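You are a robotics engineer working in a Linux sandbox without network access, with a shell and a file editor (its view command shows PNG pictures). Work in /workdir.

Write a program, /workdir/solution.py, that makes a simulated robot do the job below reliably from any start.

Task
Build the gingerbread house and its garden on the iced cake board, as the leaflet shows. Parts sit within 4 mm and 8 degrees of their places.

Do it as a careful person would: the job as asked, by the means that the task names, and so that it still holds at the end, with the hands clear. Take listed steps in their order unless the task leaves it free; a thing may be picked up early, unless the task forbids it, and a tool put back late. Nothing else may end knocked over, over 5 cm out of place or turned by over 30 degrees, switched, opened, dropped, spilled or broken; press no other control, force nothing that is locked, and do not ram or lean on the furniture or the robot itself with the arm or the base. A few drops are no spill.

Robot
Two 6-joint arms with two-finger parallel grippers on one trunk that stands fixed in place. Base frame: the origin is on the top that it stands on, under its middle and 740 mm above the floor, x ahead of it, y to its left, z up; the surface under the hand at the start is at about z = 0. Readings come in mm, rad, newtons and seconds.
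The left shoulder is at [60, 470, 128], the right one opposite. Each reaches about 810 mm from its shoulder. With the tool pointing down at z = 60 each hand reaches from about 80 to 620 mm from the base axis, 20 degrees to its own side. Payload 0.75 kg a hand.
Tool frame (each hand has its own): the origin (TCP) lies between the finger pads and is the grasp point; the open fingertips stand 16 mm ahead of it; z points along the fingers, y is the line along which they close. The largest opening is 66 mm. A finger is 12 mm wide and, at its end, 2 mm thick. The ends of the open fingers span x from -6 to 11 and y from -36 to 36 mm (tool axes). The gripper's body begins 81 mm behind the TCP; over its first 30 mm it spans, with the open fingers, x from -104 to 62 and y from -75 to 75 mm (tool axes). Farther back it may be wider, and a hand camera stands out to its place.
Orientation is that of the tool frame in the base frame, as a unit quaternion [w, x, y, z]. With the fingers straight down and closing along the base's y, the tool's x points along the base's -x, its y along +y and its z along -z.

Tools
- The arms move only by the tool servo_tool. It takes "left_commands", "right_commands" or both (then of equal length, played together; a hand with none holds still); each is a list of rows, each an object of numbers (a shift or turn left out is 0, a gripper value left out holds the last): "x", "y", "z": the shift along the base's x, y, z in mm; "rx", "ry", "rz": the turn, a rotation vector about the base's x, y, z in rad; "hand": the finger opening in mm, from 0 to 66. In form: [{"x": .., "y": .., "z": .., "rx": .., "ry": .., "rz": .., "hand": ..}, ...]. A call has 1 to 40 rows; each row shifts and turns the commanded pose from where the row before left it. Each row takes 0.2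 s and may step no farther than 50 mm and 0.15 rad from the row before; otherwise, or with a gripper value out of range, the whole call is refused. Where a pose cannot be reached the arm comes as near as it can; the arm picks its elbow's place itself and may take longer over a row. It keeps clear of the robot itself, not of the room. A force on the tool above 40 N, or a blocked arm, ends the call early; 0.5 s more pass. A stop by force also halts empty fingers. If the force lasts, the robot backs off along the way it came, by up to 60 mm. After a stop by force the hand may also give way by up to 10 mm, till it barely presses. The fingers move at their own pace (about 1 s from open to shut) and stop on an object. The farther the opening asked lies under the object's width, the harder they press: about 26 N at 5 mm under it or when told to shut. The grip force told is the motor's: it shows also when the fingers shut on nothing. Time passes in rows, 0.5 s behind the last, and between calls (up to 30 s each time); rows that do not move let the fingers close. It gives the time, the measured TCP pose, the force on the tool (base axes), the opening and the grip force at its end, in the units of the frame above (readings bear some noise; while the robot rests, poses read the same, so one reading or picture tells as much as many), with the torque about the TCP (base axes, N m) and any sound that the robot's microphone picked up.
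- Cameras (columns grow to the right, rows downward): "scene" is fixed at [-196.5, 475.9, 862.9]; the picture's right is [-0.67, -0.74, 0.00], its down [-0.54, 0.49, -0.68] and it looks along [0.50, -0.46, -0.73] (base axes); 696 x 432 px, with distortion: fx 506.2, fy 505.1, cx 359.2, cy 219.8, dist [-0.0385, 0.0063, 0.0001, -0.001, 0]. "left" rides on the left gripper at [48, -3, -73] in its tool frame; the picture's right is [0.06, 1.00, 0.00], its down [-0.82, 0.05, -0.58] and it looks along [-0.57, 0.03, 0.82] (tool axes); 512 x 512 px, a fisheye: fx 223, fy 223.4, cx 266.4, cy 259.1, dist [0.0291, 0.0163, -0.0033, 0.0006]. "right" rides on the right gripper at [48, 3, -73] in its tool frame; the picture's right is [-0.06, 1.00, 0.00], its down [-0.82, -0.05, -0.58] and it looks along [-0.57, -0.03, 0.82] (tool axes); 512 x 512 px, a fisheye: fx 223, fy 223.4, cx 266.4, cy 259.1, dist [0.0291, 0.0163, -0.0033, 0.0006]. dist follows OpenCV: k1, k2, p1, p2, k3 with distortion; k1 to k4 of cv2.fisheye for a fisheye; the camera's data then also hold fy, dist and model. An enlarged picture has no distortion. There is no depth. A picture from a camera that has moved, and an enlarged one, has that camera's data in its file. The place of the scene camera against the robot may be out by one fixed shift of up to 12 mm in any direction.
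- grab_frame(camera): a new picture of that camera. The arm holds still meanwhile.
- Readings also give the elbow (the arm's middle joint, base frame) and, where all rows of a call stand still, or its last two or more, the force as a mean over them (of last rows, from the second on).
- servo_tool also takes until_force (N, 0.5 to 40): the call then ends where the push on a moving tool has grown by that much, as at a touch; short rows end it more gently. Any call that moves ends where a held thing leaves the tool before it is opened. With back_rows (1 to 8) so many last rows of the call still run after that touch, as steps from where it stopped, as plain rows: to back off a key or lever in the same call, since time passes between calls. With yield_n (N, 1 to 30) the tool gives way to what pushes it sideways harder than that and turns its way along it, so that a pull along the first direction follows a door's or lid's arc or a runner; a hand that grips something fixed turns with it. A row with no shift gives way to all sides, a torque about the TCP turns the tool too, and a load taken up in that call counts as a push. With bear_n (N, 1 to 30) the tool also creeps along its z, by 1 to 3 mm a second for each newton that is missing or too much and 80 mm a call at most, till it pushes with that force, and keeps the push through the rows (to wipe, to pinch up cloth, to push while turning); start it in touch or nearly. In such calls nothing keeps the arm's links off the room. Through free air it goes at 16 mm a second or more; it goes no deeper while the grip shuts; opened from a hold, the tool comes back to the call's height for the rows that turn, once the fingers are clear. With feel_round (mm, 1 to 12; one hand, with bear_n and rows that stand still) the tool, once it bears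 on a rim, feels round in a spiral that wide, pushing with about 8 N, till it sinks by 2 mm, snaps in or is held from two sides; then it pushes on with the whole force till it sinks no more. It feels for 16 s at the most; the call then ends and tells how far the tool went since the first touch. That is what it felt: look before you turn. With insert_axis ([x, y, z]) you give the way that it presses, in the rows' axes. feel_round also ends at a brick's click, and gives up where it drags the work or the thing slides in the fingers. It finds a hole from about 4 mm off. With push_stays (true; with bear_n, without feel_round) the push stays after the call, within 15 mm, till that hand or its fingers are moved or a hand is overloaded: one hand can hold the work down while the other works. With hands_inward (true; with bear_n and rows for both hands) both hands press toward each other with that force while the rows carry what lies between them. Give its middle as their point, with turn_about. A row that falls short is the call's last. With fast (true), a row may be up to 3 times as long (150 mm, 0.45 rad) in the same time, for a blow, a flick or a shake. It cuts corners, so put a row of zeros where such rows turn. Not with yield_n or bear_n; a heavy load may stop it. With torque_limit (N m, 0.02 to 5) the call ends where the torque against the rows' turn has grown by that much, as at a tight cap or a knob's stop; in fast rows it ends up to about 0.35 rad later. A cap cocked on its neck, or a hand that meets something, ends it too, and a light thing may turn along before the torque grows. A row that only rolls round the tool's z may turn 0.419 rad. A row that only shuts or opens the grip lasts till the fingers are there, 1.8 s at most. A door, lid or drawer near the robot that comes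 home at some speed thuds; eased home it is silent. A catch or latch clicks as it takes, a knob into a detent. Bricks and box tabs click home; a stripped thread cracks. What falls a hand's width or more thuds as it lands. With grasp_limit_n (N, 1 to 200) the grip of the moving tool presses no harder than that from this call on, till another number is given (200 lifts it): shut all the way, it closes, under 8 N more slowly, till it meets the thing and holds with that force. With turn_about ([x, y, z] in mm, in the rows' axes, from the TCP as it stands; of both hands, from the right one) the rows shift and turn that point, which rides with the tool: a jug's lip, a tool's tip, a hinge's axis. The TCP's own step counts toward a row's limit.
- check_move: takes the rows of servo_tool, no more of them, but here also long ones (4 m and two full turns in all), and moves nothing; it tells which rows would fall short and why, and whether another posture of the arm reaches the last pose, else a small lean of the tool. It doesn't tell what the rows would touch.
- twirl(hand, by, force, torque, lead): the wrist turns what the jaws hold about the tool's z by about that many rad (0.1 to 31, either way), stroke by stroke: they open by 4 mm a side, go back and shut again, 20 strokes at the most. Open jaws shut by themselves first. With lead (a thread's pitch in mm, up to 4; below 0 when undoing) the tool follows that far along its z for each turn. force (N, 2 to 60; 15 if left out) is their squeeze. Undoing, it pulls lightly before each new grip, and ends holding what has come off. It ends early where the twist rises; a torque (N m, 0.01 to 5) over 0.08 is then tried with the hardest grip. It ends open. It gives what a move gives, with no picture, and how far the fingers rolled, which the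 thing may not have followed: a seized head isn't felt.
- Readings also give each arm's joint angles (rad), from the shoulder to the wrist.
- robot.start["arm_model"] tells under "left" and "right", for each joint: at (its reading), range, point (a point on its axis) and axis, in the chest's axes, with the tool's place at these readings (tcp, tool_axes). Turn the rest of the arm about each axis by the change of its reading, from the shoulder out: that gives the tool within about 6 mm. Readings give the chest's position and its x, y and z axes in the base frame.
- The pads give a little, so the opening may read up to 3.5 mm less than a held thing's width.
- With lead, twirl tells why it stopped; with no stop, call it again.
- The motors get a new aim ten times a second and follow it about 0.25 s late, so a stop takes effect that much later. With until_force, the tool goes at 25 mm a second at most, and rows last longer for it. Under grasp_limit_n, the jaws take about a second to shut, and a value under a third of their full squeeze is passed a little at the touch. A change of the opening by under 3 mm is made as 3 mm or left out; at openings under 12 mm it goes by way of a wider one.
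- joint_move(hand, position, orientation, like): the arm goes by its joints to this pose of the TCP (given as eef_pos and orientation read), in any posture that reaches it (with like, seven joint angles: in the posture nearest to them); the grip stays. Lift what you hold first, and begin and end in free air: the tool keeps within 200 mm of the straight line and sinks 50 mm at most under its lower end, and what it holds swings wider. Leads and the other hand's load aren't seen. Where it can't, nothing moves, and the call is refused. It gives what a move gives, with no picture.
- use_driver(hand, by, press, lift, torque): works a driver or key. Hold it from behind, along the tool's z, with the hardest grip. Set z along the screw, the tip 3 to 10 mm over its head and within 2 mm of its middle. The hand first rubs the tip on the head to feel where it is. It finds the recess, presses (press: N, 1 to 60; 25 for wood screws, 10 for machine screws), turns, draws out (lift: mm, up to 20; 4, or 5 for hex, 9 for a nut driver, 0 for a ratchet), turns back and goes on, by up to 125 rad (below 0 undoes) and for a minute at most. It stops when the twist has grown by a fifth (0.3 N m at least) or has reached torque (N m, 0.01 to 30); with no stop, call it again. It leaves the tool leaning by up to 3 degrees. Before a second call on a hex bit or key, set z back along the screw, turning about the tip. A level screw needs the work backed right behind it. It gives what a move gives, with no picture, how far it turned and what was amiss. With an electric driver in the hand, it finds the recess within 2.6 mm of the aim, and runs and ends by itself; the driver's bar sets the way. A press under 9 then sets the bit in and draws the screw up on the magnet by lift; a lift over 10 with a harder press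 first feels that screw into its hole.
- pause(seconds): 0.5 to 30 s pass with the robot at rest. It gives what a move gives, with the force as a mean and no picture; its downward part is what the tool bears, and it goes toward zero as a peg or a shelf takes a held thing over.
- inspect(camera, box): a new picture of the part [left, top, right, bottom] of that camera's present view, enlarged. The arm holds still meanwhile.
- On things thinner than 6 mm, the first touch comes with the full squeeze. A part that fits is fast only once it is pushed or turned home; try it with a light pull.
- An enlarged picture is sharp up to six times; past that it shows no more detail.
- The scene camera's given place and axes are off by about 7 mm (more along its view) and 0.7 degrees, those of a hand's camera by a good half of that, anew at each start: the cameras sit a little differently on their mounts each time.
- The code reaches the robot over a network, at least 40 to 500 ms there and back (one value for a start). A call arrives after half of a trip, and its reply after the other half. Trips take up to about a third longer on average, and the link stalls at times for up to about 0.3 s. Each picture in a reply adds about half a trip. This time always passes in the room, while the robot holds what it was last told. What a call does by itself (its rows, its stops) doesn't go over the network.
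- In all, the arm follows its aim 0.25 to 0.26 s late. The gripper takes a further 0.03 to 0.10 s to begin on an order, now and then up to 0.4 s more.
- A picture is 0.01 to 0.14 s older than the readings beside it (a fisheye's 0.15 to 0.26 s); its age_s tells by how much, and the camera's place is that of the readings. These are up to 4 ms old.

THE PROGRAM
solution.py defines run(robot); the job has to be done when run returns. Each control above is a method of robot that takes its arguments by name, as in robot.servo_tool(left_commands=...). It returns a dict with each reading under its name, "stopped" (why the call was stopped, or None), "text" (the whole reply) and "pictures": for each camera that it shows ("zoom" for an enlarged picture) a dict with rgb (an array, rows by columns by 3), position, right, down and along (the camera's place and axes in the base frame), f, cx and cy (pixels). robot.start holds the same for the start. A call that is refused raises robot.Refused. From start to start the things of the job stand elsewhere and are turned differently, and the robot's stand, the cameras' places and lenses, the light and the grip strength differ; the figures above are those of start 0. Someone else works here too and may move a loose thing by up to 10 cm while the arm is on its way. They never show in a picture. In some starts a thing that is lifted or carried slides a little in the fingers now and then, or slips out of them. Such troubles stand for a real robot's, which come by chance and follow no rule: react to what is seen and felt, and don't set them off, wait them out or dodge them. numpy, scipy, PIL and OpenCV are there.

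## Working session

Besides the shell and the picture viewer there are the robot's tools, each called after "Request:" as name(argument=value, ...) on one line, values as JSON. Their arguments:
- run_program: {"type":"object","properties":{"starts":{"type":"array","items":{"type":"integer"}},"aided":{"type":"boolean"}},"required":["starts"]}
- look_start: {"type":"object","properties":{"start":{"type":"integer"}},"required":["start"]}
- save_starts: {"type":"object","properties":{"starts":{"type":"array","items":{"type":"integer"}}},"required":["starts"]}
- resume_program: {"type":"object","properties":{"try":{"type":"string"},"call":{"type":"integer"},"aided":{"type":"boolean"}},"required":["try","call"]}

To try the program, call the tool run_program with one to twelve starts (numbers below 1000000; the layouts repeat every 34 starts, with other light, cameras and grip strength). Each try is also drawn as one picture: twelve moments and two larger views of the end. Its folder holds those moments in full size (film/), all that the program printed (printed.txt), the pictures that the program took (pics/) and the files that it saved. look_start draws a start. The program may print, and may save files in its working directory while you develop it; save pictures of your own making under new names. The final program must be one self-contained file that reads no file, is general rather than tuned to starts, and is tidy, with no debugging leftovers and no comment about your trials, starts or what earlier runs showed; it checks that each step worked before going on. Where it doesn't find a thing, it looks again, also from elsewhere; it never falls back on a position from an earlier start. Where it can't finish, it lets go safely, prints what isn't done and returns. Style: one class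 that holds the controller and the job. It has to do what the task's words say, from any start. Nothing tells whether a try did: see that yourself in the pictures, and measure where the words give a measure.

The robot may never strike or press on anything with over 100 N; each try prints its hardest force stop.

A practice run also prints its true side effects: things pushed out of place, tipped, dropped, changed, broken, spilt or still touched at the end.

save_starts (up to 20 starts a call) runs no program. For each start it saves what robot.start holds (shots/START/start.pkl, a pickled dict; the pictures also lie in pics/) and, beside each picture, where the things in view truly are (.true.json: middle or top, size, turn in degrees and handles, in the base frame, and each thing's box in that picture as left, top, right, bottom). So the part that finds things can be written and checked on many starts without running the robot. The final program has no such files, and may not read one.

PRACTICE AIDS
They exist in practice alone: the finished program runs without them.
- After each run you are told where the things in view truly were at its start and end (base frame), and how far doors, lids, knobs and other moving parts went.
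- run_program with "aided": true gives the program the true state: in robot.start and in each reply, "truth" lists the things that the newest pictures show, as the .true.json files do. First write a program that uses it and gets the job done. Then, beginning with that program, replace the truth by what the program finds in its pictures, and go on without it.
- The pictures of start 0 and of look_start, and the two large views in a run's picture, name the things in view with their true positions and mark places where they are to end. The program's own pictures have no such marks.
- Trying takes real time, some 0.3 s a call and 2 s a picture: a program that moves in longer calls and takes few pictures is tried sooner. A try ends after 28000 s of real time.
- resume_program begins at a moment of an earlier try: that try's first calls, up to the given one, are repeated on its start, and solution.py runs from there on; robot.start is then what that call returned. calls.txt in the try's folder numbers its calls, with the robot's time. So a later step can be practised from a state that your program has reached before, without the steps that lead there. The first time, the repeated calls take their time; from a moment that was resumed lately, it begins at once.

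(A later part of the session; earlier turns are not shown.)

```bash
cd /workdir && cat src/arm.py src/world.py src/kit.py
```

```text
from geo import *

# ---------------------------------------------------------------- the arms

SIDE = {'left': -1, 'right': 1}
UPPER_ARM, FOREARM, HAND = (59.55, 300.0), 300.0, 200.0
TOOL_AXES = np.array([[0.0, 0, 1], [0, 1, 0], [-1, 0, 0]])
DOWN = pose(pitch=180)
JOINT_LOW, JOINT_HIGH = np.array([[-30, -50, 30, -150, 12, -170], [110, 66, 150, 150, 121, 170]])


def links(hand, q):
    """The frames of the six joints and of the tool at the joint angles q."""
    s, (waist, shoulder, elbow, twist, wrist, roll) = SIDE[hand], q
    steps = [((60, -470 * s, 128), (0, 0, s * waist)), ((0, 0, 0), (0, shoulder, 0)),
             ((UPPER_ARM[0], 0, UPPER_ARM[1]), (0, elbow - np.pi / 2, 0)), ((FOREARM, 0, 0), (s * twist, 0, 0)),
             ((0, 0, 0), (0, wrist, 0)), ((0, 0, 0), (s * roll, 0, 0))]
    frames = [np.eye(4)]
    for shift, vector in steps:
        frames.append(frames[-1] @ frame(shift, turn(vector)))
    return frames[1:] + [frames[-1] @ frame((HAND, 0, 0), TOOL_AXES)]


def forward(hand, q):
    return links(hand, q)[-1]


def jacobian(hand, q):
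    """How the tool shifts and turns with each joint."""
    frames, s = links(hand, q), SIDE[hand]
    axes = np.array([sign * T[:3, k] for T, k, sign in zip(frames, (2, 1, 1, 0, 1, 0), (s, 1, 1, s, 1, s))])
    return np.c_[np.cross(axes, frames[-1][:3, 3] - np.array([T[:3, 3] for T in frames[:6]])), axes].T


def backward(hand, T):
    """The joint angles, elbow up, that give the tool's poses T; beyond its reach the arm is stretched out."""
    s, upper = SIDE[hand], np.hypot(*UPPER_ARM)
    x, y, z = np.moveaxis(T[..., :3, 3] - HAND * T[..., :3, 2] - [60, -470 * s, 128], -1, 0)
    span, lean = np.sqrt(x * x + y * y + z * z), np.arctan2(*UPPER_ARM)
    at_shoulder = np.arccos(np.clip((upper ** 2 + span ** 2 - FOREARM ** 2) / (2 * upper * span), -1, 1))
    bend = np.arccos(np.clip((span ** 2 - upper ** 2 - FOREARM ** 2) / (2 * upper * FOREARM), -1, 1))
    waist, shoulder, elbow = np.arctan2(y, x), np.arctan2(np.hypot(x, y), z) - at_shoulder - lean, bend + lean
    forearm = Rotation.from_euler('ZY', np.stack([waist, shoulder + elbow - np.pi / 2], -1).reshape(-1, 2))
    M = forearm.inv().as_matrix().reshape(T.shape[:-2] + (3, 3)) @ T[..., :3, :3] @ TOOL_AXES.T
    return np.stack([s * waist, shoulder, elbow, s * np.arctan2(M[..., 1, 0], -M[..., 2, 0]),
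                     np.arccos(np.clip(M[..., 0, 0], -1, 1)), s * np.arctan2(M[..., 0, 1], M[..., 0, 2])], -1)


def leeway(q):
    """How many degrees postures keep from the joints' limits, and from swinging the elbow out beyond the table."""
    waist, shoulder = q[..., 0], q[..., 1]
    room = 90 + (300 * np.sin(shoulder) - 25) * np.sin(waist) - 40 * np.abs(np.cos(waist))
    degrees = np.degrees(q)
    return np.minimum(np.minimum(degrees - JOINT_LOW, JOINT_HIGH - degrees).min(-1), room / 4)


def loads(hand, q):
    """About how hard gravity turns each joint, in N m."""
    frames, s = links(hand, q), SIDE[hand]
    masses = np.array([0.8, 0.4, 0.45, 0.12, 0.65])
    centres = np.array([carry(frames[k], p) for k, p in (
        (1, (20, 0, 210)), (2, (100, 0, 0)), (3, (250, 0, 0)), (4, (45, 0, 10)), (6, (-15, 0, -100)))])
    axes = [sign * T[:3, k] for T, k, sign in zip(frames, (2, 1, 1, 0, 1, 0), (s, 1, 1, s, 1, s))]
    return np.array([axes[j] @ np.cross(masses[max(j - 1, 0):] @ (centres[max(j - 1, 0):] - frames[j][:3, 3]),
                                        (0, 0, -9.81e-3)) for j in range(6)])


def error_shares(hand, q):
    """How the joints' true angles differ from their readings: by fixed offsets, and by giving under load."""
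    return np.c_[np.eye(6), np.diag(loads(hand, q) - [0, 7, 5, 0, 0, 0])[:, 1:5]]
from vision import *
from arm import *

# ---------------------------------------------------------------- what the robot believes
# Arms, cameras and things form a tree of frames. One Kalman filter holds the errors of all of them.


def add_node(belief, parent, local, sigma=None, **more):
    """A new frame at local on its parent; with sigma, its pose is among the unknowns."""
    item = Record(parent=parent, local=local, slot=None, **more)
    if sigma is not None:
        item.slot = slice(len(belief.P), len(belief.P) + len(sigma))
        belief.P = block_diag(belief.P, np.diag(sigma ** 2))
    belief.nodes.append(item)
    settle(belief)
    return item


def about(rates, lever):
    """Shifts and turns of a rigid body, taken at a point that lies lever away."""
    return np.vstack([rates[:3] + np.cross(rates[3:].T, lever).T, rates[3:]])


def settle(belief):
    """Works out each frame's pose T, and the rates at which it moves with the unknowns."""
    def depth(item):
        return 0 if item.parent is None else 1 + depth(item.parent)

    for item in sorted(belief.nodes, key=depth):
        item.rates = np.zeros((6, len(belief.P)))
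        if hasattr(item, 'q'):
            shares = error_shares(item.hand, item.q)
            q = item.q + shares @ item.local
            item.T, item.rates[:, item.slot] = forward(item.hand, q), jacobian(item.hand, q) @ shares
            continue
        base = np.eye(4) if item.parent is None else item.parent.T
        item.T = base @ item.local
        if item.parent is not None:
            item.rates = about(item.parent.rates, item.T[:3, 3] - base[:3, 3])
        if item.slot is not None:
            item.rates[:3, item.slot][:, :3] = item.rates[3:, item.slot][:, 3:] = base[:3, :3]
    for view in belief.views:
        view.T = view.camera.T


def shift(belief, step):
    for item in belief.nodes:
        if item.slot is not None:
            item.local = item.local + step[item.slot] if hasattr(item, 'q') else nudged(item.local, step[item.slot])
    settle(belief)


def loosen(belief, item, sigma, axes=np.eye(3), keep=1.0, pivot=(0, 0, 0)):
    """Adds doubt about a frame's pose along the given axes of its parent, with turns about pivot on the frame."""
    belief.P[item.slot] *= keep
    belief.P[:, item.slot] *= keep
    root = about(np.kron(np.eye(2), axes) * sigma, -item.local[:3, :3] @ pivot)
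    belief.P[item.slot, item.slot] += root @ root.T


def reparent(belief, item, parent):
    """Hangs a frame on another parent, where it is; the doubt about it goes along."""
    base = np.eye(4) if parent is None else parent.T
    own = item.rates - (0 if parent is None else about(parent.rates, item.T[:3, 3] - base[:3, 3]))
    change = np.eye(len(belief.P))
    change[item.slot] = np.kron(np.eye(2), base[:3, :3].T) @ own
    belief.P = change @ belief.P @ change.T
    item.parent, item.local = parent, inverse(base) @ item.T
    loosen(belief, item, spread(0.05, 0.05))
    settle(belief)


def relative_rates(view, thing, point):
    """How a thing moves against a camera with the unknowns, as a shift of point and a turn about it."""
    return about(thing.rates, point - thing.T[:3, 3]) - about(view.camera.rates, point - view.T[:3, 3])


def search(belief, pairs, tries=1200):
    """The likely change of the unknowns at which the outlines fit best, and that fit.

    Each of the pairs holds a view, a thing, and all the things that may hide it there."""
    stencils = [(stencil(*pair, limit=max(120, 400 // len(pairs))), pair[1]) for pair in pairs]
    stencils = [(marks, thing, marks.points.mean(0)) for marks, thing in stencils if len(marks.points) > 12]
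    if not stencils:
        return np.zeros(len(belief.P)), 0.0
    rates = [relative_rates(marks.view, thing, centre) for marks, thing, centre in stencils]
    motion = 0
    for (marks, _, centre), rate in zip(stencils, rates):
        moves = pixel_rates(marks.view, marks.points)
        J = np.concatenate([moves, np.cross((marks.points - centre)[:, None], moves)], -1).reshape(-1, 6)
        motion = motion + rate.T @ (J.T @ J) @ rate / len(marks.points) / len(stencils)
    root = np.linalg.cholesky(belief.P + 1e-12 * np.eye(len(belief.P)))
    sizes, ways = np.linalg.eigh(root.T @ motion @ root)
    sizes, ways = sizes[-6:].clip(0), root @ ways[:, -6:]
    rng = np.random.default_rng(1)
    pool = np.vstack([np.zeros(6), rng.normal(size=(int(np.clip(sizes.sum() * 6, 100, tries)), 6)) * 1.2])
    for pixels in (6.0, 4.0, 2.5, 1.5, 1.0, 0.7):
        fit = 0
        for (marks, _, centre), rate in zip(stencils, rates):
            steps = pool @ (rate @ ways).T
            turns = Rotation.from_rotvec(steps[:, 3:]).as_matrix().transpose(0, 2, 1)
            fit = fit + agreement(marks, (marks.points - centre) @ turns + (centre + steps[:, :3])[:, None])
        order = np.argsort(0.003 * (pool ** 2).sum(1) - fit / len(stencils))
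        best, quality = pool[order[0]], fit[order[0]] / len(stencils)
        elite = pool[order[:int(6 * pixels) + 4]]
        scatter = 0.7 * rng.normal(size=(200, 6)) / np.sqrt(2 + sizes / pixels ** 2)
        pool = np.vstack([elite, elite[rng.integers(len(elite), size=200)] + scatter])
    return ways @ best, float(quality)


def misses(line):
    """For the edges found on an outline: how they move as the thing shifts and turns, how far off they lie, and their noise."""
    view, normals = line.view, line.normals[line.found]
    points = carry(line.thing.T, line.points[line.found])
    local = carry(inverse(view.T), points)
    pull = np.einsum('nk,nkj->nj', normals, pixel_rates(view, points))
    return (np.c_[pull, np.cross(points - line.thing.T[:3, 3], pull)],
            ((line.targets[line.found] - project(view, local)) * normals).sum(1),
            0.6 ** 2 + (0.25 * view.f / np.linalg.norm(local, axis=1)) ** 2)


def evidence(belief, lines, scale, power):
    """The normal equations of the edges found, with those that lie far off weighed down."""
    H, g = np.zeros_like(belief.P), np.zeros(len(belief.P))
    for line in lines:
        if line.found.any():
            J, miss, noise = misses(line)
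            weight = 1 / (1 + miss ** 2 / (scale ** 2 + noise / 3)) ** power / (noise + scale ** 2)
            rate = relative_rates(line.view, line.thing, line.thing.T[:3, 3])
            H += rate.T @ (J.T @ (J * weight[:, None])) @ rate
            g += rate.T @ (J.T @ (weight * miss))
    return H, g


def widening(line, axis, sigma):
    """By what share a thing looks wider along an axis of its own than its outline, if it may also lie a little otherwise."""
    if line.found.sum() < 20:
        return 0.0
    J, miss, noise = misses(line)
    J = np.c_[J * spread(1, 1), sigma * (J[:, :3] @ line.thing.T[:3, :3] @ axis) * (line.points[line.found] @ axis)]
    step = np.zeros(7)
    for scale in (9, 4, 2, 1, 0, 0):
        weight = 1 / (noise + scale + 2 * (miss - J @ step) ** 2)
        step = np.linalg.solve(J.T @ (J * weight[:, None]) + np.eye(7), J.T @ (weight * miss))
    return sigma * step[6]


def refine(belief, pairs, moved):
    """Fits the unknowns, which have been moved from their prior, to the pairs' edges; gives the outlines."""
    for reach, scale, power in ((6, 2.5, 1), (4, 1.5, 1), (3, 0.8, 2), (2, 0.5, 2)):
        lines = [find_edges(outline(*pair), reach) for pair in pairs]
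        for _ in range(3):
            H, g = evidence(belief, lines, scale, power)
            after = np.linalg.solve(np.eye(len(g)) + belief.P @ H, belief.P)
            step = after @ (g + H @ moved) - moved
            shift(belief, step)
            moved = moved + step
    belief.P = (after + after.T) / 2
    return lines


def pinned(view, **more):
    """A picture that is taken to lie just where it now is believed to."""
    return Record(**{**vars(view), 'camera': Record(rates=np.zeros((6, 6))), **more})


def on_trial(body, T, sigma):
    """A belief of its own about one thing, to try a pose or a shape in pinned pictures; gives both."""
    trial = Record(P=np.zeros((0, 0)), nodes=[], views=[])
    return trial, add_node(trial, None, T, sigma, body=body)
from vision import *
from arm import *

# ---------------------------------------------------------------- the gripper

PINCH = np.array([3.2, 0.0, 10.0])
FINGERS = [solid((BLACK, [np.r_[block((-1.8, 8.2), (-0.1, 1.6), [15]), block((-18.3, 17), (4.5, 21.6), [-30])] * flip]),
                 (OTHER, [np.r_[block((-18, 17), (5, 21), [-29]), block((-30, 31), (3, 27), (-41, -54)),
                                block((-21, 21), (4, 26), [-75])] * flip])) for flip in ([1, 1, 1], [1, -1, 1])]
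PALM = solid((OTHER, [block((-24, 24), (-75, 75), (-75, -102)), block((24, 60), (-13, 13), (-72, -100)),
                      block((-104, -30), (-26, 26), (-91, -140)), block((-38, 38), (-38, 38), (-102, -240))]))
FOREARM_BODY = solid((OTHER, [block((-40, 300), (-42, 42), (-38, 38))]))
ROOM = placed(solid((OTHER, [block((-200, 700), (-700, 700), (-40, 0)), lathe([(62, 0), (62, 45), (35, 700)], sides=8),
                             plate([(470, 0), (700, 0), (700, 420)], 800, -50),
                             block((-200, 700), (-640, -578), (0, 700))])), np.eye(4))

# ---------------------------------------------------------------- the kit, in mm
# A biscuit's frame lies in the middle of its foot, with x along it and z up. A roof's frame lies under it.

THICK, ICING, TRAY = 6.65, 14.0, 10.0


def biscuits(*outlines):
    return [plate(outline, THICK) for outline in outlines]


def oblong(left, right, low, high):
    return [(left, low), (right, low), (right, high), (left, high)]


def gable_body(doorway):
    sides = biscuits(oblong(36, 44, 0, 30.2), [(44, 0), (58, 0), (58, 50), (50.9, 57.1), (44, 64)],
                     [(50.9, 57.1), (58.7, 63.5), (64.3, 57.7), (58, 50)])
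    sides += biscuits(oblong(13, 36, 0, doorway)) if doorway else []
    middle = biscuits([(-36, doorway), (36, doorway), (36, 72), (0, 108), (-36, 72)])
    pane = plate(oblong(-9.5, 9.5, 57, 77) if doorway else oblong(-15, 15, 31, 62), THICK + 0.1)
    return solid((GINGER, mirrored(sides) + middle), (OTHER, [pane]))


def notched(half, height, notch, depth, flare):
    """A slab with two notches in its foot, where it crosses the gables."""
    inner, outer = 40 - notch, 40 + notch
    ends = biscuits([(outer + flare[0], 0), (half, 0), (half, depth), (outer, depth), (outer, flare[1])])
    middle = [(side * x, z) for x, z in ((inner - flare[0], 0), (inner, flare[1]), (inner, depth)) for side in (1, -1)]
    return mirrored(ends) + biscuits(middle, oblong(-half, half, depth, height))


def tree_body(split):
    sides = biscuits([(4.2, 0), (26.7, 0), (14.6, 24.2), (4.2, 24.2)],
                     [(4.2, 24.2), (21.6, 24.2), (9.5, 47.2), (4.2, 47.2)])
    if split:
        sides += biscuits([(4.2, 47.2), (15.6, 47.2), (6.9, 61.6), (4.2, 61.6)])
        return solid((GREEN, mirrored(sides) + biscuits(oblong(-4.2, 4.2, 0, 31.6))))
    top = biscuits(oblong(-4.2, 4.2, 32.7, 47.2), [(-15.6, 47.2), (15.6, 47.2), (0, 73)])
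    return solid((GREEN, mirrored(sides) + top))


def cane_body():
    bend = [(11.1 * (1 - np.cos(np.radians(a))), 55.9 + 11.1 * np.sin(np.radians(a)), a) for a in range(0, 181, 30)]
    rings = [carry(pose(x, 0, z, pitch=a), lathe([(3.9, 0)], sides=12))
             for x, z, a in [(0, 0, 0)] + bend + [(22.2, 52.3, 0)]]
    return solid((STRIPED, [np.r_[a, b] for a, b in zip(rings, rings[1:])]))


def board_body():
    def rail(x, y, yaw, offset, length):
        profile = [(0, 0), (4.25, 0), (4.25, 11.35), (3.75, 11.7), (1.5, 11.7), (0, 9.5)]
        return carry(pose(x, y, ICING, yaw) @ pose(offset), plate(profile, length))

    def rails(x, y, yaw, length):
        return [rail(x, y, yaw + side, 4.23, length) for side in (90, -90)]

    def stops(x, y, yaw, offset):
        return [rail(x, y, yaw + side, offset, 8.8) for side in (0, 180)]

    blue = rails(0, 85, 0, 61) + stops(0, 85, 0, 59.2) + stops(0, 5, 0, 59.2)
    blue += rails(-21, -25, 90, 16.7) + stops(-21, -25, 90, 13.1) + [lathe([(9, ICING), (9, ICING + 16.1)], 92, -40)]
    blue += mirrored(rails(24, 5, 0, 13) + rails(80, -98, 0, 46.9) + stops(80, -98, 0, 33.2)
                     + rails(102, 34.5, 90, 11.5) + rails(102, 65.5, 90, 11.5) + stops(102, 50, 90, 28.1)
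                     + [lathe([(10.5, ICING), (10.5, ICING + 16.2)], 26, -98)])
    path = [lathe([(7.15, ICING - 1), (7.15, ICING + 0.5)], x, -26 - 19 * k)
            for k, x in enumerate((-0.85, 4.35, 8.9, 5.7, -0.2))]
    return solid((BLUE, blue), (COCOA, path), (WHITE, [block((-138, 138), (-118, 118), (0, 10.5)),
                                                       block((-134, 134), (-114, 114), (1, ICING))]))


def across(points, yaws, width, cost=0.0, pitch=0.0):
    """Lines along which the fingers may close: through points, along the y axis turned by each yaw."""
    return [(pose(*point, yaw) @ pose(roll=pitch), width, cost) for point in points for yaw in yaws]


def faces(body, step, to_biscuit=np.eye(4)):
    """Lines through a biscuit's faces, a little within its rim."""
    grid = block(np.arange(-9, 10) * step, [0], np.arange(1, 110, step))
    ring = carry(pose(roll=90), lathe([(1, 0)], sides=12))
    covered = [(distances(body, carry(to_biscuit, (grid[:, None] + radius * ring).reshape(-1, 3)), 1) < 0)
               .reshape(len(grid), -1).mean(1) for radius in (2.0, 5.5, 16.0)]
    return [(to_biscuit @ pose(*point), 7.0, 4 * (1 - share))
            for point, core, share, wide in zip(grid, *covered) if core == 1 and share > 0.55 and wide < 1]


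def rack(length):
    return solid((OTHER, [block((-length / 2, length / 2), (-8.5, 8.5), (-TRAY, 12))]))


def kind(body, lines, rests, holder=None, twin=True):
    """A sort of part: its body, where it can be pinched, how it can lie, and what holds it upright on a tray."""
    size = np.prod(body.highs - body.lows, axis=1)
    rests = [pose(z=-carry(T, body.corners)[:, 2].min()) @ T for T in rests]
    return Record(body=body, lines=lines, rests=rests, holder=holder, grasps=None, templates={},
                  centre=size @ body.middles / size.sum(), twins=[pose(), pose(yaw=180)] if twin else [pose()])


def make_kinds():
    flat = [pose(), pose(roll=90)]
    roof_frame = pose(0, -41.7, THICK / 2, roll=-90)
    window, doorway, pointed, split = gable_body(0), gable_body(47.8), tree_body(False), tree_body(True)
    wall = solid((GINGER, notched(57.8, 59.5, 4.23, 30.5, (2, 1.5))))
    slab = (GINGER, [carry(roof_frame, piece) for piece in notched(57.6, 83.4, 4.83, 13.9, (1.9, 3.7))])
    roof = solid(slab, (RED, [lathe([(8.6, THICK), (8.6, 16.4), (6.55, 22.8)], sides=14)]))
    fence = solid((GINGER, biscuits(*[[(x, 0), (x + 16, 0), (x + 16, 25.5), (x + 8, 33.4), (x, 25.5)]
                                      for x in (-32, -16, 0, 16)])))
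    arch = [(11.85 * np.cos(a), 31.2 + 12.15 * np.sin(a)) for a in np.linspace(0, np.pi, 9)]
    door = solid((COCOA, biscuits([(-11.85, 0), (11.85, 0)] + arch)))
    disc = lathe([(12.55, -3.4), (13.9, -2), (13.9, 2), (12.55, 3.4)], sides=24)
    lollipop = solid((YELLOW, [carry(pose(z=53.2, roll=90), disc)]), (WHITE, [lathe([(2.5, 0), (2.5, 40)], sides=10)]))
    chimney = solid((COCOA, mirrored([plate([(0, 13.2), (13.1, 0), (15.7, 0), (15.7, 34), (0, 34)], 21.6)])),
                    (WHITE, [block((-16.35, 16.35), (-11.35, 11.35), (34, 36.9))]))
    prongs = across([(51, 0, 38), (-51, 0, 38)], [90], 14, 3)
    boughs = across([(0, 0, 25)], [90], 43, 3) + across([(0, 0, 48)], [90], 31, 4)
    socket = solid((OTHER, [lathe([(10, -TRAY), (10, 16)], sides=12)]))
    round_about = range(0, 180, 30)
    return {
        'window gable': kind(window, faces(window, 7) + prongs, flat, rack(62)),
        'doorway gable': kind(doorway, faces(doorway, 7) + across([(35.5, 0, 24), (-35.5, 0, 24)], [90], 45, 3), flat, rack(62)),
        'wall': kind(wall, faces(wall, 6.5) + across([(0, 0, 30)], [0], 60, 3, 90), flat, rack(62)),
        'door': kind(door, faces(door, 5) + across([(0, 0, 15), (0, 0, 28)], [90], 24, 2), flat, rack(17)),
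        'roof': kind(roof, across([(0, 0, 14)], round_about, 17.4) + across([(0, 0, 16.5)], round_about, 17.4, 1) + [
            (T, width, cost + 3) for T, width, cost in faces(solid(slab), 12.5, roof_frame @ pose(z=6))],
            [pose(), pose(roll=158), pose(roll=202)], twin=False),
        'chimney': kind(chimney, across([(0, 0, 24)], [0], 22) + across([(0, 0, 24)], [90], 32, 0.5)
                        + across([(9, 0, 16), (-9, 0, 16)], [0], 22, 1), flat + [pose(pitch=90), pose(roll=180)]),
        'split-top tree': kind(split, faces(split, 4.5) + boughs, flat, rack(40)),
        'pointed tree': kind(pointed, faces(pointed, 4.5) + boughs, flat, rack(40)),
        'fence': kind(fence, faces(fence, 4) + across([(8, 0, 17), (-8, 0, 17)], [0], 34, 3, 90), flat, rack(47)),
        'lollipop': kind(lollipop, across([(0, 0, 53), (0, 0, 58)], [0], 7) + across([(0, 0, 53)], [90], 28, 2)
                         + across([(0, 0, 28)], round_about, 5, 2), [pose(), pose(roll=89)], socket),
        'cane': kind(cane_body(), across([(3.3, 0, 63.7), (11.1, 0, 67), (0, 0, 55)], [0], 8)
                     + across([(0, 0, 30), (0, 0, 45)], round_about, 8, 1.5), flat + [pose(roll=-90)], socket, twin=False)}


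def step(name, place, depth, lean=0.0):
    """A step of the leaflet: a part goes to a place on the board; it first touches depth before that.

    It comes from straight above, or from a way that leans by so many degrees toward the board's x."""
    return Record(name=name, place=place, depth=depth, up=pose(pitch=lean)[:3, 2])


LEAFLET = ([step('window gable', pose(0, 85, ICING), 11.7), step('doorway gable', pose(0, 5, ICING), 11.7)]
           + [step('wall', pose(x, 45, ICING, 90), 72.0) for x in (40, -40)]
           + [step('door', pose(-21, -25, ICING, 90), 11.7)]
           + [step('roof', pose(31.1 * s, 45, ICING + 77.1, 90 * s, roll=45), 14.2, -34 * s) for s in (1, -1)]
           + [step('chimney', pose(0, 67, ICING + 104.7), 8.0)]
           + [step('split-top tree', pose(x, 50, ICING, 90), 11.7) for x in (102, -102)]
           + [step('pointed tree', pose(x, 50, ICING), 61.8) for x in (102, -102)]
           + [step('fence', pose(x, -98, ICING), 11.7) for x in (80, -80)]
           + [step('lollipop', pose(92, -40, ICING), 16.2)]
           + [step('cane', pose(26 * s, -98, ICING, 90 - 90 * s), 16.2) for s in (1, -1)])
```

```bash
cd /workdir && cat src/plan.py src/find.py
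```

```text
from kit import *

# ---------------------------------------------------------------- choosing grasps

UP = np.array([0, 0, 1.0])
OTHER_HAND = {'left': 'right', 'right': 'left'}
STAND_OFF, SPARE_OPENING, HAND_OVER_COST = 40.0, 14.0, 3.0
FINGER_POINTS = np.vstack([block((-1.8, 3.2, 8.2), [0.7], [15]), block((-5, 2, 10), (1, 5), [6]),
                           block((-11, 13), [7], [-10]), block((-30, 31), [15], [-45])])


def hand_at(T, width):
    """The gripper's bodies at the tool pose T."""
    return [placed(body, T @ frame((0, y, 0), np.eye(3))) for body, y in zip(FINGERS + [PALM], (width / 2, -width / 2, 0))]


def opening(width):
    return min(width + SPARE_OPENING, 66.0)


def raised(T, height, up=UP):
    return frame(height * up, np.eye(3)) @ T


def backed(T, length):
    return T @ frame((0, 0, -length), np.eye(3))


def stand_off(T, width, things):
    """How far a hand has to draw back from the tool pose T to be well clear of things."""
    return next((back for back in (STAND_OFF, 52, 64) if clearance(hand_at(backed(T, back), width), things, 13, 13) >= 13), 76)


def grasps(sort):
    """All tool poses, in the frame of a sort of part, at which the fingers can close on it, with their costs."""
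    if sort.grasps is None:
        turns = np.array([pose(pitch=a) @ pose(yaw=b) @ pose(*-PINCH) for a in range(0, 360, 15) for b in (0, 180)])
        T = np.array([line[0] @ turns for line in sort.lines]).reshape(-1, 4, 4)
        width, cost = (np.repeat([line[k] for line in sort.lines], len(turns)) for k in (1, 2))
        steps = np.arange(0, 40, 2.0)
        behind = (T[:, None] @ np.c_[PINCH - steps[:, None] * [0, 0, 1], np.ones(len(steps))][..., None])[..., :3, 0]
        depth = ((distances(sort.body, behind.reshape(-1, 3), 1) < 0).reshape(len(T), -1) * steps).max(1)
        cost = cost + (depth - 14).clip(0) / 8 + (8 - depth).clip(0) / 4
        sort.grasps = [Record(T=T[k], width=width[k], cost=cost[k], fits=None) for k in np.nonzero(depth <= 22)[0]]
    return sort.grasps


def fits(sort, grasp):
    """Whether the hand gets round the part, and shuts on it, without meeting it anywhere else."""
    if grasp.fits is None:
        part = [placed(sort.body, np.eye(4))]
        stages = [(0, grasp.width + 2)] + [(back, opening(grasp.width)) for back in (0, 15)]
        grasp.fits = all(clearance(hand_at(backed(grasp.T, back), width), part, 1, 0.7) >= 0.7 for back, width in stages)
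    return grasp.fits


def strain(sort, part, tools, postures):
    """The cost of holding a part with the tool poses: by their tilt, the part's leverage and the joints' limits."""
    lever = (tools @ np.r_[PINCH, 1] - part @ np.r_[sort.centre, 1])[..., :2]
    room = np.min([leeway(q) for q in postures], axis=0)
    tilt = np.degrees(np.arccos(np.clip(-tools[..., 2, 2], -1, 1)))
    cost = (tilt / 40) ** 2 + np.hypot(1, np.linalg.norm(lever, axis=-1) / 10) - 1 + ((8 - room).clip(0) / 5) ** 2
    return np.where(room > 1, cost, np.inf)


def crowding(room):
    return np.where(room >= 1.5, (8 - room) ** 2 / 14, np.inf)


def station(sort, part, rise, things, joints, choices, cost):
    """A pose at which a part is taken or left along the straight way rise, with each hand's costs there.

    How near the hand comes to other things is at first judged by a few points of its fingers."""
    tools = part @ np.array([grasp.T for grasp in choices])
    ways = (tools, raised(tools, 1, rise), backed(tools, STAND_OFF))
    costs = {hand: cost + strain(sort, part, tools, [joints(hand, T) for T in ways]) for hand in SIDE}
    live = np.nonzero(np.isfinite(np.minimum(*costs.values())))[0]
    spans = np.array([(0, opening(choices[k].width) / 2, 0) for k in live]).reshape(-1, 1, 3)
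    points = np.concatenate([(FINGER_POINTS + spans) * [1, side, 1] for side in (1, -1)], 1)
    points = (points @ tools[live, :3, :3].transpose(0, 2, 1) + tools[live, None, :3, 3]).reshape(-1, 3)
    room = np.full(len(choices), 8.0)
    for thing in things:
        apart = distances(thing.body, carry(inverse(thing.T), points), 8).reshape(len(live), 2 * len(FINGER_POINTS))
        room[live] = np.minimum(room[live], apart.min(1))
    costs = {hand: costs[hand] + crowding(room) for hand in SIDE}
    return Record(sort=sort, part=part, rise=rise, things=things, choices=choices, costs=costs, room=room, checked=set())


def check_station(place, k):
    """Puts right a station's costs by how near the whole hand comes to other things; gives what that adds."""
    if k in place.checked:
        return 0.0
    grasp, room = place.choices[k], place.room[k]
    T = place.part @ grasp.T
    stages = [(backed(T, back), opening(grasp.width)) for back in (0, 15, STAND_OFF)]
    stages += [(raised(T, share, place.rise), grasp.width) for share in (1 / 3, 2 / 3, 1)]
    for T, width in stages:
        room = clearance(hand_at(T, width), place.things, room, 1.5) if room >= 1.5 else room
    more = crowding(room) - crowding(place.room[k]) if room >= 1.5 and fits(place.sort, grasp) else np.inf
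    place.checked.add(k)
    for costs in place.costs.values():
        costs[k] += more
    return more


MID_AIR = np.array([pose(270, 0, 275, yaw, roll=roll) @ pose(pitch=pitch) for yaw in range(0, 360, 20)
                    for roll in (0, 45, 90, -45, -90) for pitch in range(0, 360, 20)])
HAND_BALLS = np.array([(3, 0, 11, 7), (0, 0, -12, 13), (0, 0, -48, 29), (42, 0, -86, 16), (-67, 0, -115, 32)])


def meeting(sort, giver, given, taken, things, joints):
    """The cost and the part's pose for a hand-over from the giver's grasp to the other hand's."""
    room = 10.0
    for back in (0, 15):
        for a, b in ((given, taken), (taken, given)):
            room = clearance(hand_at(backed(a.T, back), opening(a.width)), hand_at(b.T, b.width), room, 4)
            if room < 4:
                return np.inf, None
    poses = MID_AIR @ frame(-(given.T[:3, 3] + taken.T[:3, 3]) / 2, np.eye(3))
    poses = poses[np.argsort(-SIDE[giver] * (poses @ (given.T[:, 2] - taken.T[:, 2]))[:, 1])[:400]]
    pairs = ((giver, given), (OTHER_HAND[giver], taken))
    costs = sum(strain(sort, poses, poses @ grasp.T, [joints(hand, backed(poses @ grasp.T, back)) for back in (0, 60)])
                for hand, grasp in pairs) / 2
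    for k in np.argsort(costs)[:4]:
        bodies = [body for _, grasp in pairs for body in hand_at(poses[k] @ grasp.T, opening(grasp.width))]
        if np.isfinite(costs[k]) and clearance(bodies + [placed(sort.body, poses[k])], things, 20, 20) >= 20:
            return HAND_OVER_COST + costs[k] + (10 - room) ** 2 / 16, poses[k]
    return np.inf, None


def hand_over_bounds(choices):
    """For each two grasps, about the least that a hand-over between them costs."""
    tools = np.array([grasp.T for grasp in choices])
    balls = (tools @ np.c_[HAND_BALLS[:, :3], np.ones(len(HAND_BALLS))].T)[:, :3].transpose(2, 0, 1)
    room = np.full((len(tools), len(tools)), 10.0)
    for a, first in zip(balls, HAND_BALLS[:, 3]):
        for b, second in zip(balls, HAND_BALLS[:, 3]):
            room = np.minimum(room, cdist(a, b) - first - second)
    facing = tools[:, :3, 2] @ tools[:, :3, 2].T
    return np.where((room > 2) & (facing < 0.4), HAND_OVER_COST + 1.5 - facing + (10 - room) ** 2 / 16, np.inf)


def plan_route(sort, source, goals, things, joints, hands, held=None):
    """The cheapest way of a part from its source, or from the (hand, grasp) that holds it, to one of the goals.

    Sources and goals are (pose, rise, cost). Gives the legs, each with one of the hands, its grasp and the part's pose
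    at its end, which is a hand-over in mid-air on all but the last leg; an empty list where there is no way.
    The graph of grasps begins with hopeful costs; those on its best path are worked out till that path holds."""
    choices = grasps(sort) + ([held[1]] if held else [])
    places = [station(sort, T, rise, things, joints, choices, cost) for T, rise, cost in goals + [source]]
    start, own, swaps, met = places.pop(), np.array([grasp.cost for grasp in choices]), None, {}
    if held:
        start.costs = {hand: np.r_[np.full(len(own) - 1, np.inf), 0 if hand == held[0] else np.inf] for hand in SIDE}
        start.checked = {len(own) - 1}
    best, route = np.inf, []
    for patience in np.arange(0, 8, 0.01):
        paths = []
        for hand in hands:
            reached, trail = start.costs[hand] + own, []
            while len(trail) < 4:
                ends = reached + np.array([place.costs[hand] for place in places])
                paths.append((ends.min(), hand, *np.unravel_index(ends.argmin(), ends.shape), trail))
                live = np.nonzero(reached + HAND_OVER_COST + 2 < min(path[0] for path in paths))[0]
                if not len(live) or len(hands) == 1:
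                    break
                swaps = swaps or dict(zip(SIDE, np.tile(hand_over_bounds(choices), (2, 1, 1))))
                steps = reached[live, None] + swaps[hand][live]
                reached, trail, hand = steps.min(0) + own, trail + [live[steps.argmin(0)]], OTHER_HAND[hand]
        bound, hand, goal, k, trail = min(paths, key=lambda path: path[0])
        if best <= bound + patience:
            break
        legs = [Record(hand=hand, k=k, end=places[goal].part)]
        for earlier in trail[::-1]:
            legs.insert(0, Record(hand=OTHER_HAND[legs[0].hand], k=earlier[legs[0].k]))
        cost = bound + check_station(start, legs[0].k) + check_station(places[goal], k)
        for leg in legs[1:]:
            own[leg.k] += 0 if fits(sort, choices[leg.k]) else np.inf
            cost += 0 if np.isfinite(own[leg.k]) else np.inf
        for leg, later in zip(legs, legs[1:]):
            key = (leg.hand, leg.k, later.k)
            if key not in met and np.isfinite(cost):
                more, met[key] = meeting(sort, leg.hand, choices[leg.k], choices[later.k], things, joints)
                cost, swaps[leg.hand][key[1:]] = cost + more - swaps[leg.hand][key[1:]], more
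            leg.end = met.get(key)
        if cost < best:
            best, route = cost, [Record(hand=leg.hand, grasp=choices[leg.k], end=leg.end, cost=cost) for leg in legs]
    return route


# ---------------------------------------------------------------- ways through the air, and places to look from

JOINT_LEVERS = np.array([650.0, 650.0, 500.0, 260.0, 300.0, 130.0])
REST = {hand: backward(hand, pose(330, -385 * side, 265) @ DOWN) for hand, side in SIDE.items()}


def lifted(q, height):
    """A posture in which the shoulder alone has raised the tool by about height."""
    return q - [0, height / 550, 0, 0, 0, 0]


def find_way(hand, start, end, bodies, things, margin):
    """Postures from start to end between which bodies(q), the arm and its load, keep clear of things; or None."""
    def room(q):
        return clearance(bodies(q), things, 40.0)

    def passable(a, b):
        length, done = np.linalg.norm((b - a) * JOINT_LEVERS), 0.0
        while done < length:
            q = a + (b - a) * done / length
            need = min(margin, *(least + 0.1 * np.linalg.norm((q - tip) * JOINT_LEVERS) for tip, least, _ in tips))
            spare = room(q) - need
            if spare < 0 or leeway(q) < min(0, *(slack - 0.5 for _, _, slack in tips)):
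                return False
            done += spare + max(need, 0) / 2 + 2
        return True

    tips = [(q, room(q) - 1.5, leeway(q)) for q in (start, end)]
    nodes = [start, end, REST[hand], lifted(REST[hand], 90)]
    for q in (start, end):
        nodes += [lifted(q, height) for height in (40, 90, 160, 240)]
        nodes += [backward(hand, move(forward(hand, q), 60)) for move in (backed, raised)]
        nodes += [np.r_[lifted(q, 160)[:3], REST[hand][3:5], q[5]], np.r_[REST[hand][:3], q[3:]]]
    lengths = cdist(nodes * JOINT_LEVERS, nodes * JOINT_LEVERS) + 40
    good = set()
    while True:
        total, before = dijkstra(lengths, indices=0, return_predecessors=True)
        if not np.isfinite(total[1]):
            return None
        path = [1]
        while path[0] != 0:
            path.insert(0, before[path[0]])
        for a, b in sorted(set(zip(path, path[1:])) - good):
            if not passable(nodes[a], nodes[b]):
                lengths[a, b] = lengths[b, a] = np.inf
                break
            good.add((a, b))
        else:
            return [nodes[k] for k in path[1:]]


def sighting(eye, target, mount, slants=(20, 8)):
    """Tool poses whose camera lies at eye and sees the target beside the fingers, slant degrees off their way."""
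    way = target - eye
    facing = pose(*eye, np.degrees(np.arctan2(way[1], way[0])), np.degrees(np.arccos(unit(way)[2])))
    return np.array([facing @ pose(yaw=spin) @ pose(pitch=slant) @ pose(*-mount[:3, 3])
                     for slant in slants for spin in range(0, 360, 30)])


def vantage_points(marks, things, other_eye=None):
    """Places around some marks, best first by how near and unhidden they are, and by how they add to another eye."""
    centre = marks.mean(0)
    ways = np.array([pose(yaw=around, pitch=-up)[:3, 0] for up in (15, 28, 42, 58, 75) for around in range(0, 360, 15)])
    free = np.array([first_met(things, mark, ways)[0] for mark in marks])
    worth = 1.0 if other_eye is None else 0.1 + np.linalg.norm(np.cross(ways, unit(other_eye - centre)), axis=1) ** 2
    places = [((free[:, k] > reach).mean() ** 2 * share / np.sqrt(reach), k, reach)
              for k, share in enumerate(worth * np.ones(len(ways))) for reach in (170, 220, 280, 350)]
    return [centre + ways[k] * reach for score, k, reach in sorted(places, reverse=True) if score > 0.003]
from kit import *
from world import *

# ---------------------------------------------------------------- finding things anywhere on the table
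# The space over the table is cut into cells. Each colour's hull tells how many pictures show that colour at a cell.

CELL, CORNER, CELLS = 3.0, np.array([30.0, -570.0, 0.0]), np.array([150, 380, 46])


TRACE = [] #DEV


def cue(view, colour):
    """A colour's likeness with the gaps that icing, stripes and gloss leave in it closed, but not those that show wood."""
    if ('cue', colour) not in view.masks:
        r, g, b = np.moveaxis(view.rgb + 6, -1, 0)
        mask = np.float32(ramp(likeness(view, colour) * (ramp(np.log(r / g), 0.12, 0.3) if colour == STRIPED else 1), 0.1, 0.5))
        size = {BLUE: 3, WHITE: 1, GINGER: 9, YELLOW: 9}.get(colour, 5)
        closed = cv2.morphologyEx(mask, cv2.MORPH_CLOSE, cv2.getStructuringElement(cv2.MORPH_ELLIPSE, (size, size)))
        if colour in (GINGER, COCOA):
            closed = cv2.dilate(closed, np.ones((5, 5))) * ramp(cv2.blur(np.log(g * g / r / b), (2, 2)), 0.12, 0.02)
        view.masks['cue', colour] = np.float32(np.maximum(mask, closed))
    return view.masks['cue', colour]


def fixed(view):
    """A hand camera's picture, taken to lie where it now is believed to, with the cells that it shows beside the fingers."""
    fingers = cv2.dilate(np.uint8(likeness(view, BLACK) > 0.3), np.ones((7, 7), np.uint8))
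    rows, columns = np.indices(fingers.shape) - np.array([view.cy, view.cx])[:, None, None]
    clear = ((rows < -60) | (fingers == 0)) & (rows < 85) & (np.hypot(rows, columns) < 250)
    local = (np.indices(CELLS, np.float32).reshape(3, -1).T * CELL + np.float32(CORNER + CELL / 2 - view.T[:3, 3])) \
        @ np.float32(view.T[:3, :3])
    reach = np.sqrt((local * local).sum(1))
    cells = np.nonzero((reach < 480) & (local[:, 2] > 0.43 * reach))[0]
    pixels = project(view, local[cells]).round().astype(np.int32).clip(0, 511) @ np.int32([1, 512])
    shown = clear.ravel()[pixels]
    return pinned(view, clear=clear, cells=cells[shown], pixels=pixels[shown])


def covered(view, things):
    """Which pixels some things cover."""
    picture = np.zeros((512, 512), np.uint8)
    for thing in things:
        for cloud in thing.body.clouds:
            local = carry(inverse(view.T) @ thing.T, cloud)
            if (local[:, 2] > 0).all():
                cv2.fillConvexPoly(picture, cv2.convexHull((16 * project(view, local)).astype(np.int32)), 1, shift=4)
    return picture


def explain(views, things):
    """Marks the pixels that show known things."""
    for view in views:
        view.known = cv2.dilate(covered(view, things), np.ones((5, 5), np.uint8)) > 0


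def hull(views, colour):
    """For each cell, how far the pictures agree that it has a colour; those in which known things hide it count little."""
    shown, seen = np.zeros(CELLS.prod(), np.float32), np.full(CELLS.prod(), 0.5, np.float32)
    for view in views:
        shown[view.cells] += (cue(view, colour) * np.where(view.known, 0.15, 1)).ravel()[view.pixels]
        seen[view.cells] += np.where(view.known, 0.3, 1).ravel()[view.pixels]
    return (shown / seen).reshape(CELLS) ** 2


def template(body, colour, T, floor, count=90):
    """Points within a body's pieces of one colour, and just around them, as it rests at T; none lower than floor."""
    rng = np.random.default_rng(0)
    own = solid((colour, [cloud for cloud, each in zip(body.clouds, body.colours) if each == colour]))
    points = own.middle + (own.half + 9) * rng.uniform(-1, 1, (int(np.prod(own.half + 9) / 3), 3))
    points = points[carry(T, points)[:, 2] > floor]
    apart = distances(own, points, 9)
    return carry(T, points[apart < -0.5][:count]), carry(T, points[(apart > 4) & (apart < 8)][:count])


def sweep(shares, within, around, levels, yaws, area):
    """For each yaw, how well and where in an area a template's points best match a hull; it may stand on several levels."""
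    middle = within.mean(0) * [1, 1, 0]
    points = np.r_[within, around] - middle
    weights = np.r_[np.full(len(within), 1 / len(within)), np.full(len(around), -0.7 / len(around))].astype(np.float32)
    strides, spots = np.array([CELLS[1] * CELLS[2], CELLS[2], 1]), np.argwhere(area)
    for yaw in yaws:
        steps = np.floor(carry(pose(CELL / 2, CELL / 2, 0, yaw), points) / CELL).astype(int) @ strides
        cells = (spots @ strides[:2])[:, None] + steps
        scores = np.array([shares.take(cells + int(level / CELL), mode='clip') @ weights for level in levels])
        level, spot = np.unravel_index(scores.argmax(), scores.shape)
        yield scores.max(), pose(*CORNER[:2] + (spots[spot] + 0.5) * CELL, levels[level], yaw) @ pose(*-middle)


def find_board(views, body):
    """Where the board's blue rails and sockets show best in some pictures."""
    explain(views, [])
    shares = cv2.GaussianBlur(hull(views, BLUE), (0, 0), 0.8)
    blue = cv2.GaussianBlur(shares[:, :, int((ICING + 8) / CELL)], (0, 0), 30)
    return max(sweep(shares, *template(body, BLUE, np.eye(4), ICING + 4, 150), [0], range(0, 360, 3), blue > 0.75 * blue.max()),
               key=lambda match: match[0])[1]


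def guesses(shares, colour, sorts, area, count=8):
    """The likeliest parts that stand or lie in an area of a hull, each sort and way of resting in its different turns."""
    found = []
    for sort in sorts:
        for k, rest in enumerate(sort.rests):
            holder = sort.holder if k == 0 else None
            sort.templates[k] = sort.templates.get(k) or template(sort.body, colour, rest, 13 if holder else 1)
            yaws = range(0, 360 // len(sort.twins) if k == 0 else 360, 5)
            scores, poses = zip(*sweep(shares, *sort.templates[k], [TRAY] if holder else [0, 6, 12], yaws, area))
            for j in np.argsort(scores)[::-1]:
                if scores[j] >= max(scores[(j + step) % len(scores)] for step in range(-8, 9)):
                    found.append(Record(score=scores[j] * (1.2 if k == 0 else 1), sort=sort, T=poses[j] @ rest, holder=holder))
    return sorted(found, key=lambda guess: -guess.score)[:count]


def bodies_of(guess):
    return [placed(body, guess.T) for body in (guess.sort.body, guess.holder) if body]


def fit_guess(views, guess, known):
    """Moves a guessed part to where its outline best fits the pictures."""
    trial, part = on_trial(guess.sort.body, guess.T, spread(3, 3, 2, 1.5, 1.5, 3) if guess.holder else spread(4, 4, 4, 4, 4, 6))
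    pairs = [(view, part, [part] + bodies_of(guess)[1:] + known) for view in views
             if np.linalg.norm(view.T[:3, 3] - part.T[:3, 3]) < 480 and covered(view, [part])[view.clear].any()]
    shift(trial, search(trial, pairs, 300)[0])
    return weigh_guess(views, guess, T=part.T)


def weigh_guess(views, guess, **changes):
    """A changed guess, with a count of how many more pixels it explains than it contradicts."""
    guess = Record(**{**vars(guess), **changes, 'gain': 0.0})
    things = bodies_of(guess)
    for view in views:
        rows, columns = np.nonzero(covered(view, things[:1]) & view.clear & ~view.known)
        if len(rows) and np.linalg.norm(view.T[:3, 3] - guess.T[:3, 3]) < 480:
            colours = first_met(things, view.T[:3, 3], unproject(view, np.c_[columns, rows]) @ view.T[:3, :3].T)[1]
            for colour in set(guess.sort.body.colours) - {OTHER}:
                guess.gain += (cue(view, colour)[rows, columns][colours == colour] - 0.4).sum()
    return guess


def find_parts(views, wanted, known):
    """Looks for one part of each sort in the list wanted, beside known things; gives those found, with their poses."""
    found = []
    for colour in (GINGER, GREEN, COCOA, STRIPED, YELLOW):
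        left = [sort for sort in wanted if sort.body.colours[0] == colour]
        places = np.moveaxis(np.indices(CELLS[:2]), 0, -1)
        open_places = np.ones(CELLS[:2], bool)
        for _ in range(len(left) + 4):
            if not left:
                break
            explain(views, known)
            shares = hull(views, colour)
            mass = cv2.GaussianBlur((shares ** 2).sum(2), (0, 0), 3) * open_places
            apart = CELL * np.linalg.norm(places - np.unravel_index(mass.argmax(), mass.shape), axis=-1)
            sorts = list({id(sort): sort for sort in left}.values())
            area = apart < max(sort.body.half.max() for sort in sorts)
            best = max((fit_guess(views, guess, known) for guess in guesses(shares, colour, sorts, area)),
                       key=lambda guess: guess.gain)
            alike = [weigh_guess(views, best, sort=sort, T=best.T @ pose(yaw=yaw)) for sort in sorts for yaw in (0, 180)]
            best = max(alike, key=lambda guess: guess.gain)
            best.rivals = sorted([a for a in alike if a is best or a.sort is not best.sort or len(a.sort.twins) == 1] + [Record(**{**vars(best), 'gain': 0})] * 2, key=lambda guess: -guess.gain) #DEV
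            TRACE.append((colour, mass.max(), CORNER[:2] + CELL * np.array(np.unravel_index(mass.argmax(), mass.shape)), best)) #DEV
            if best.score > 0.15 and best.gain > 60:
                found.append(best)
                known = known + bodies_of(best)
                del left[[sort is best.sort for sort in left].index(True)]
            else:
                open_places &= apart > 30
    return found
```

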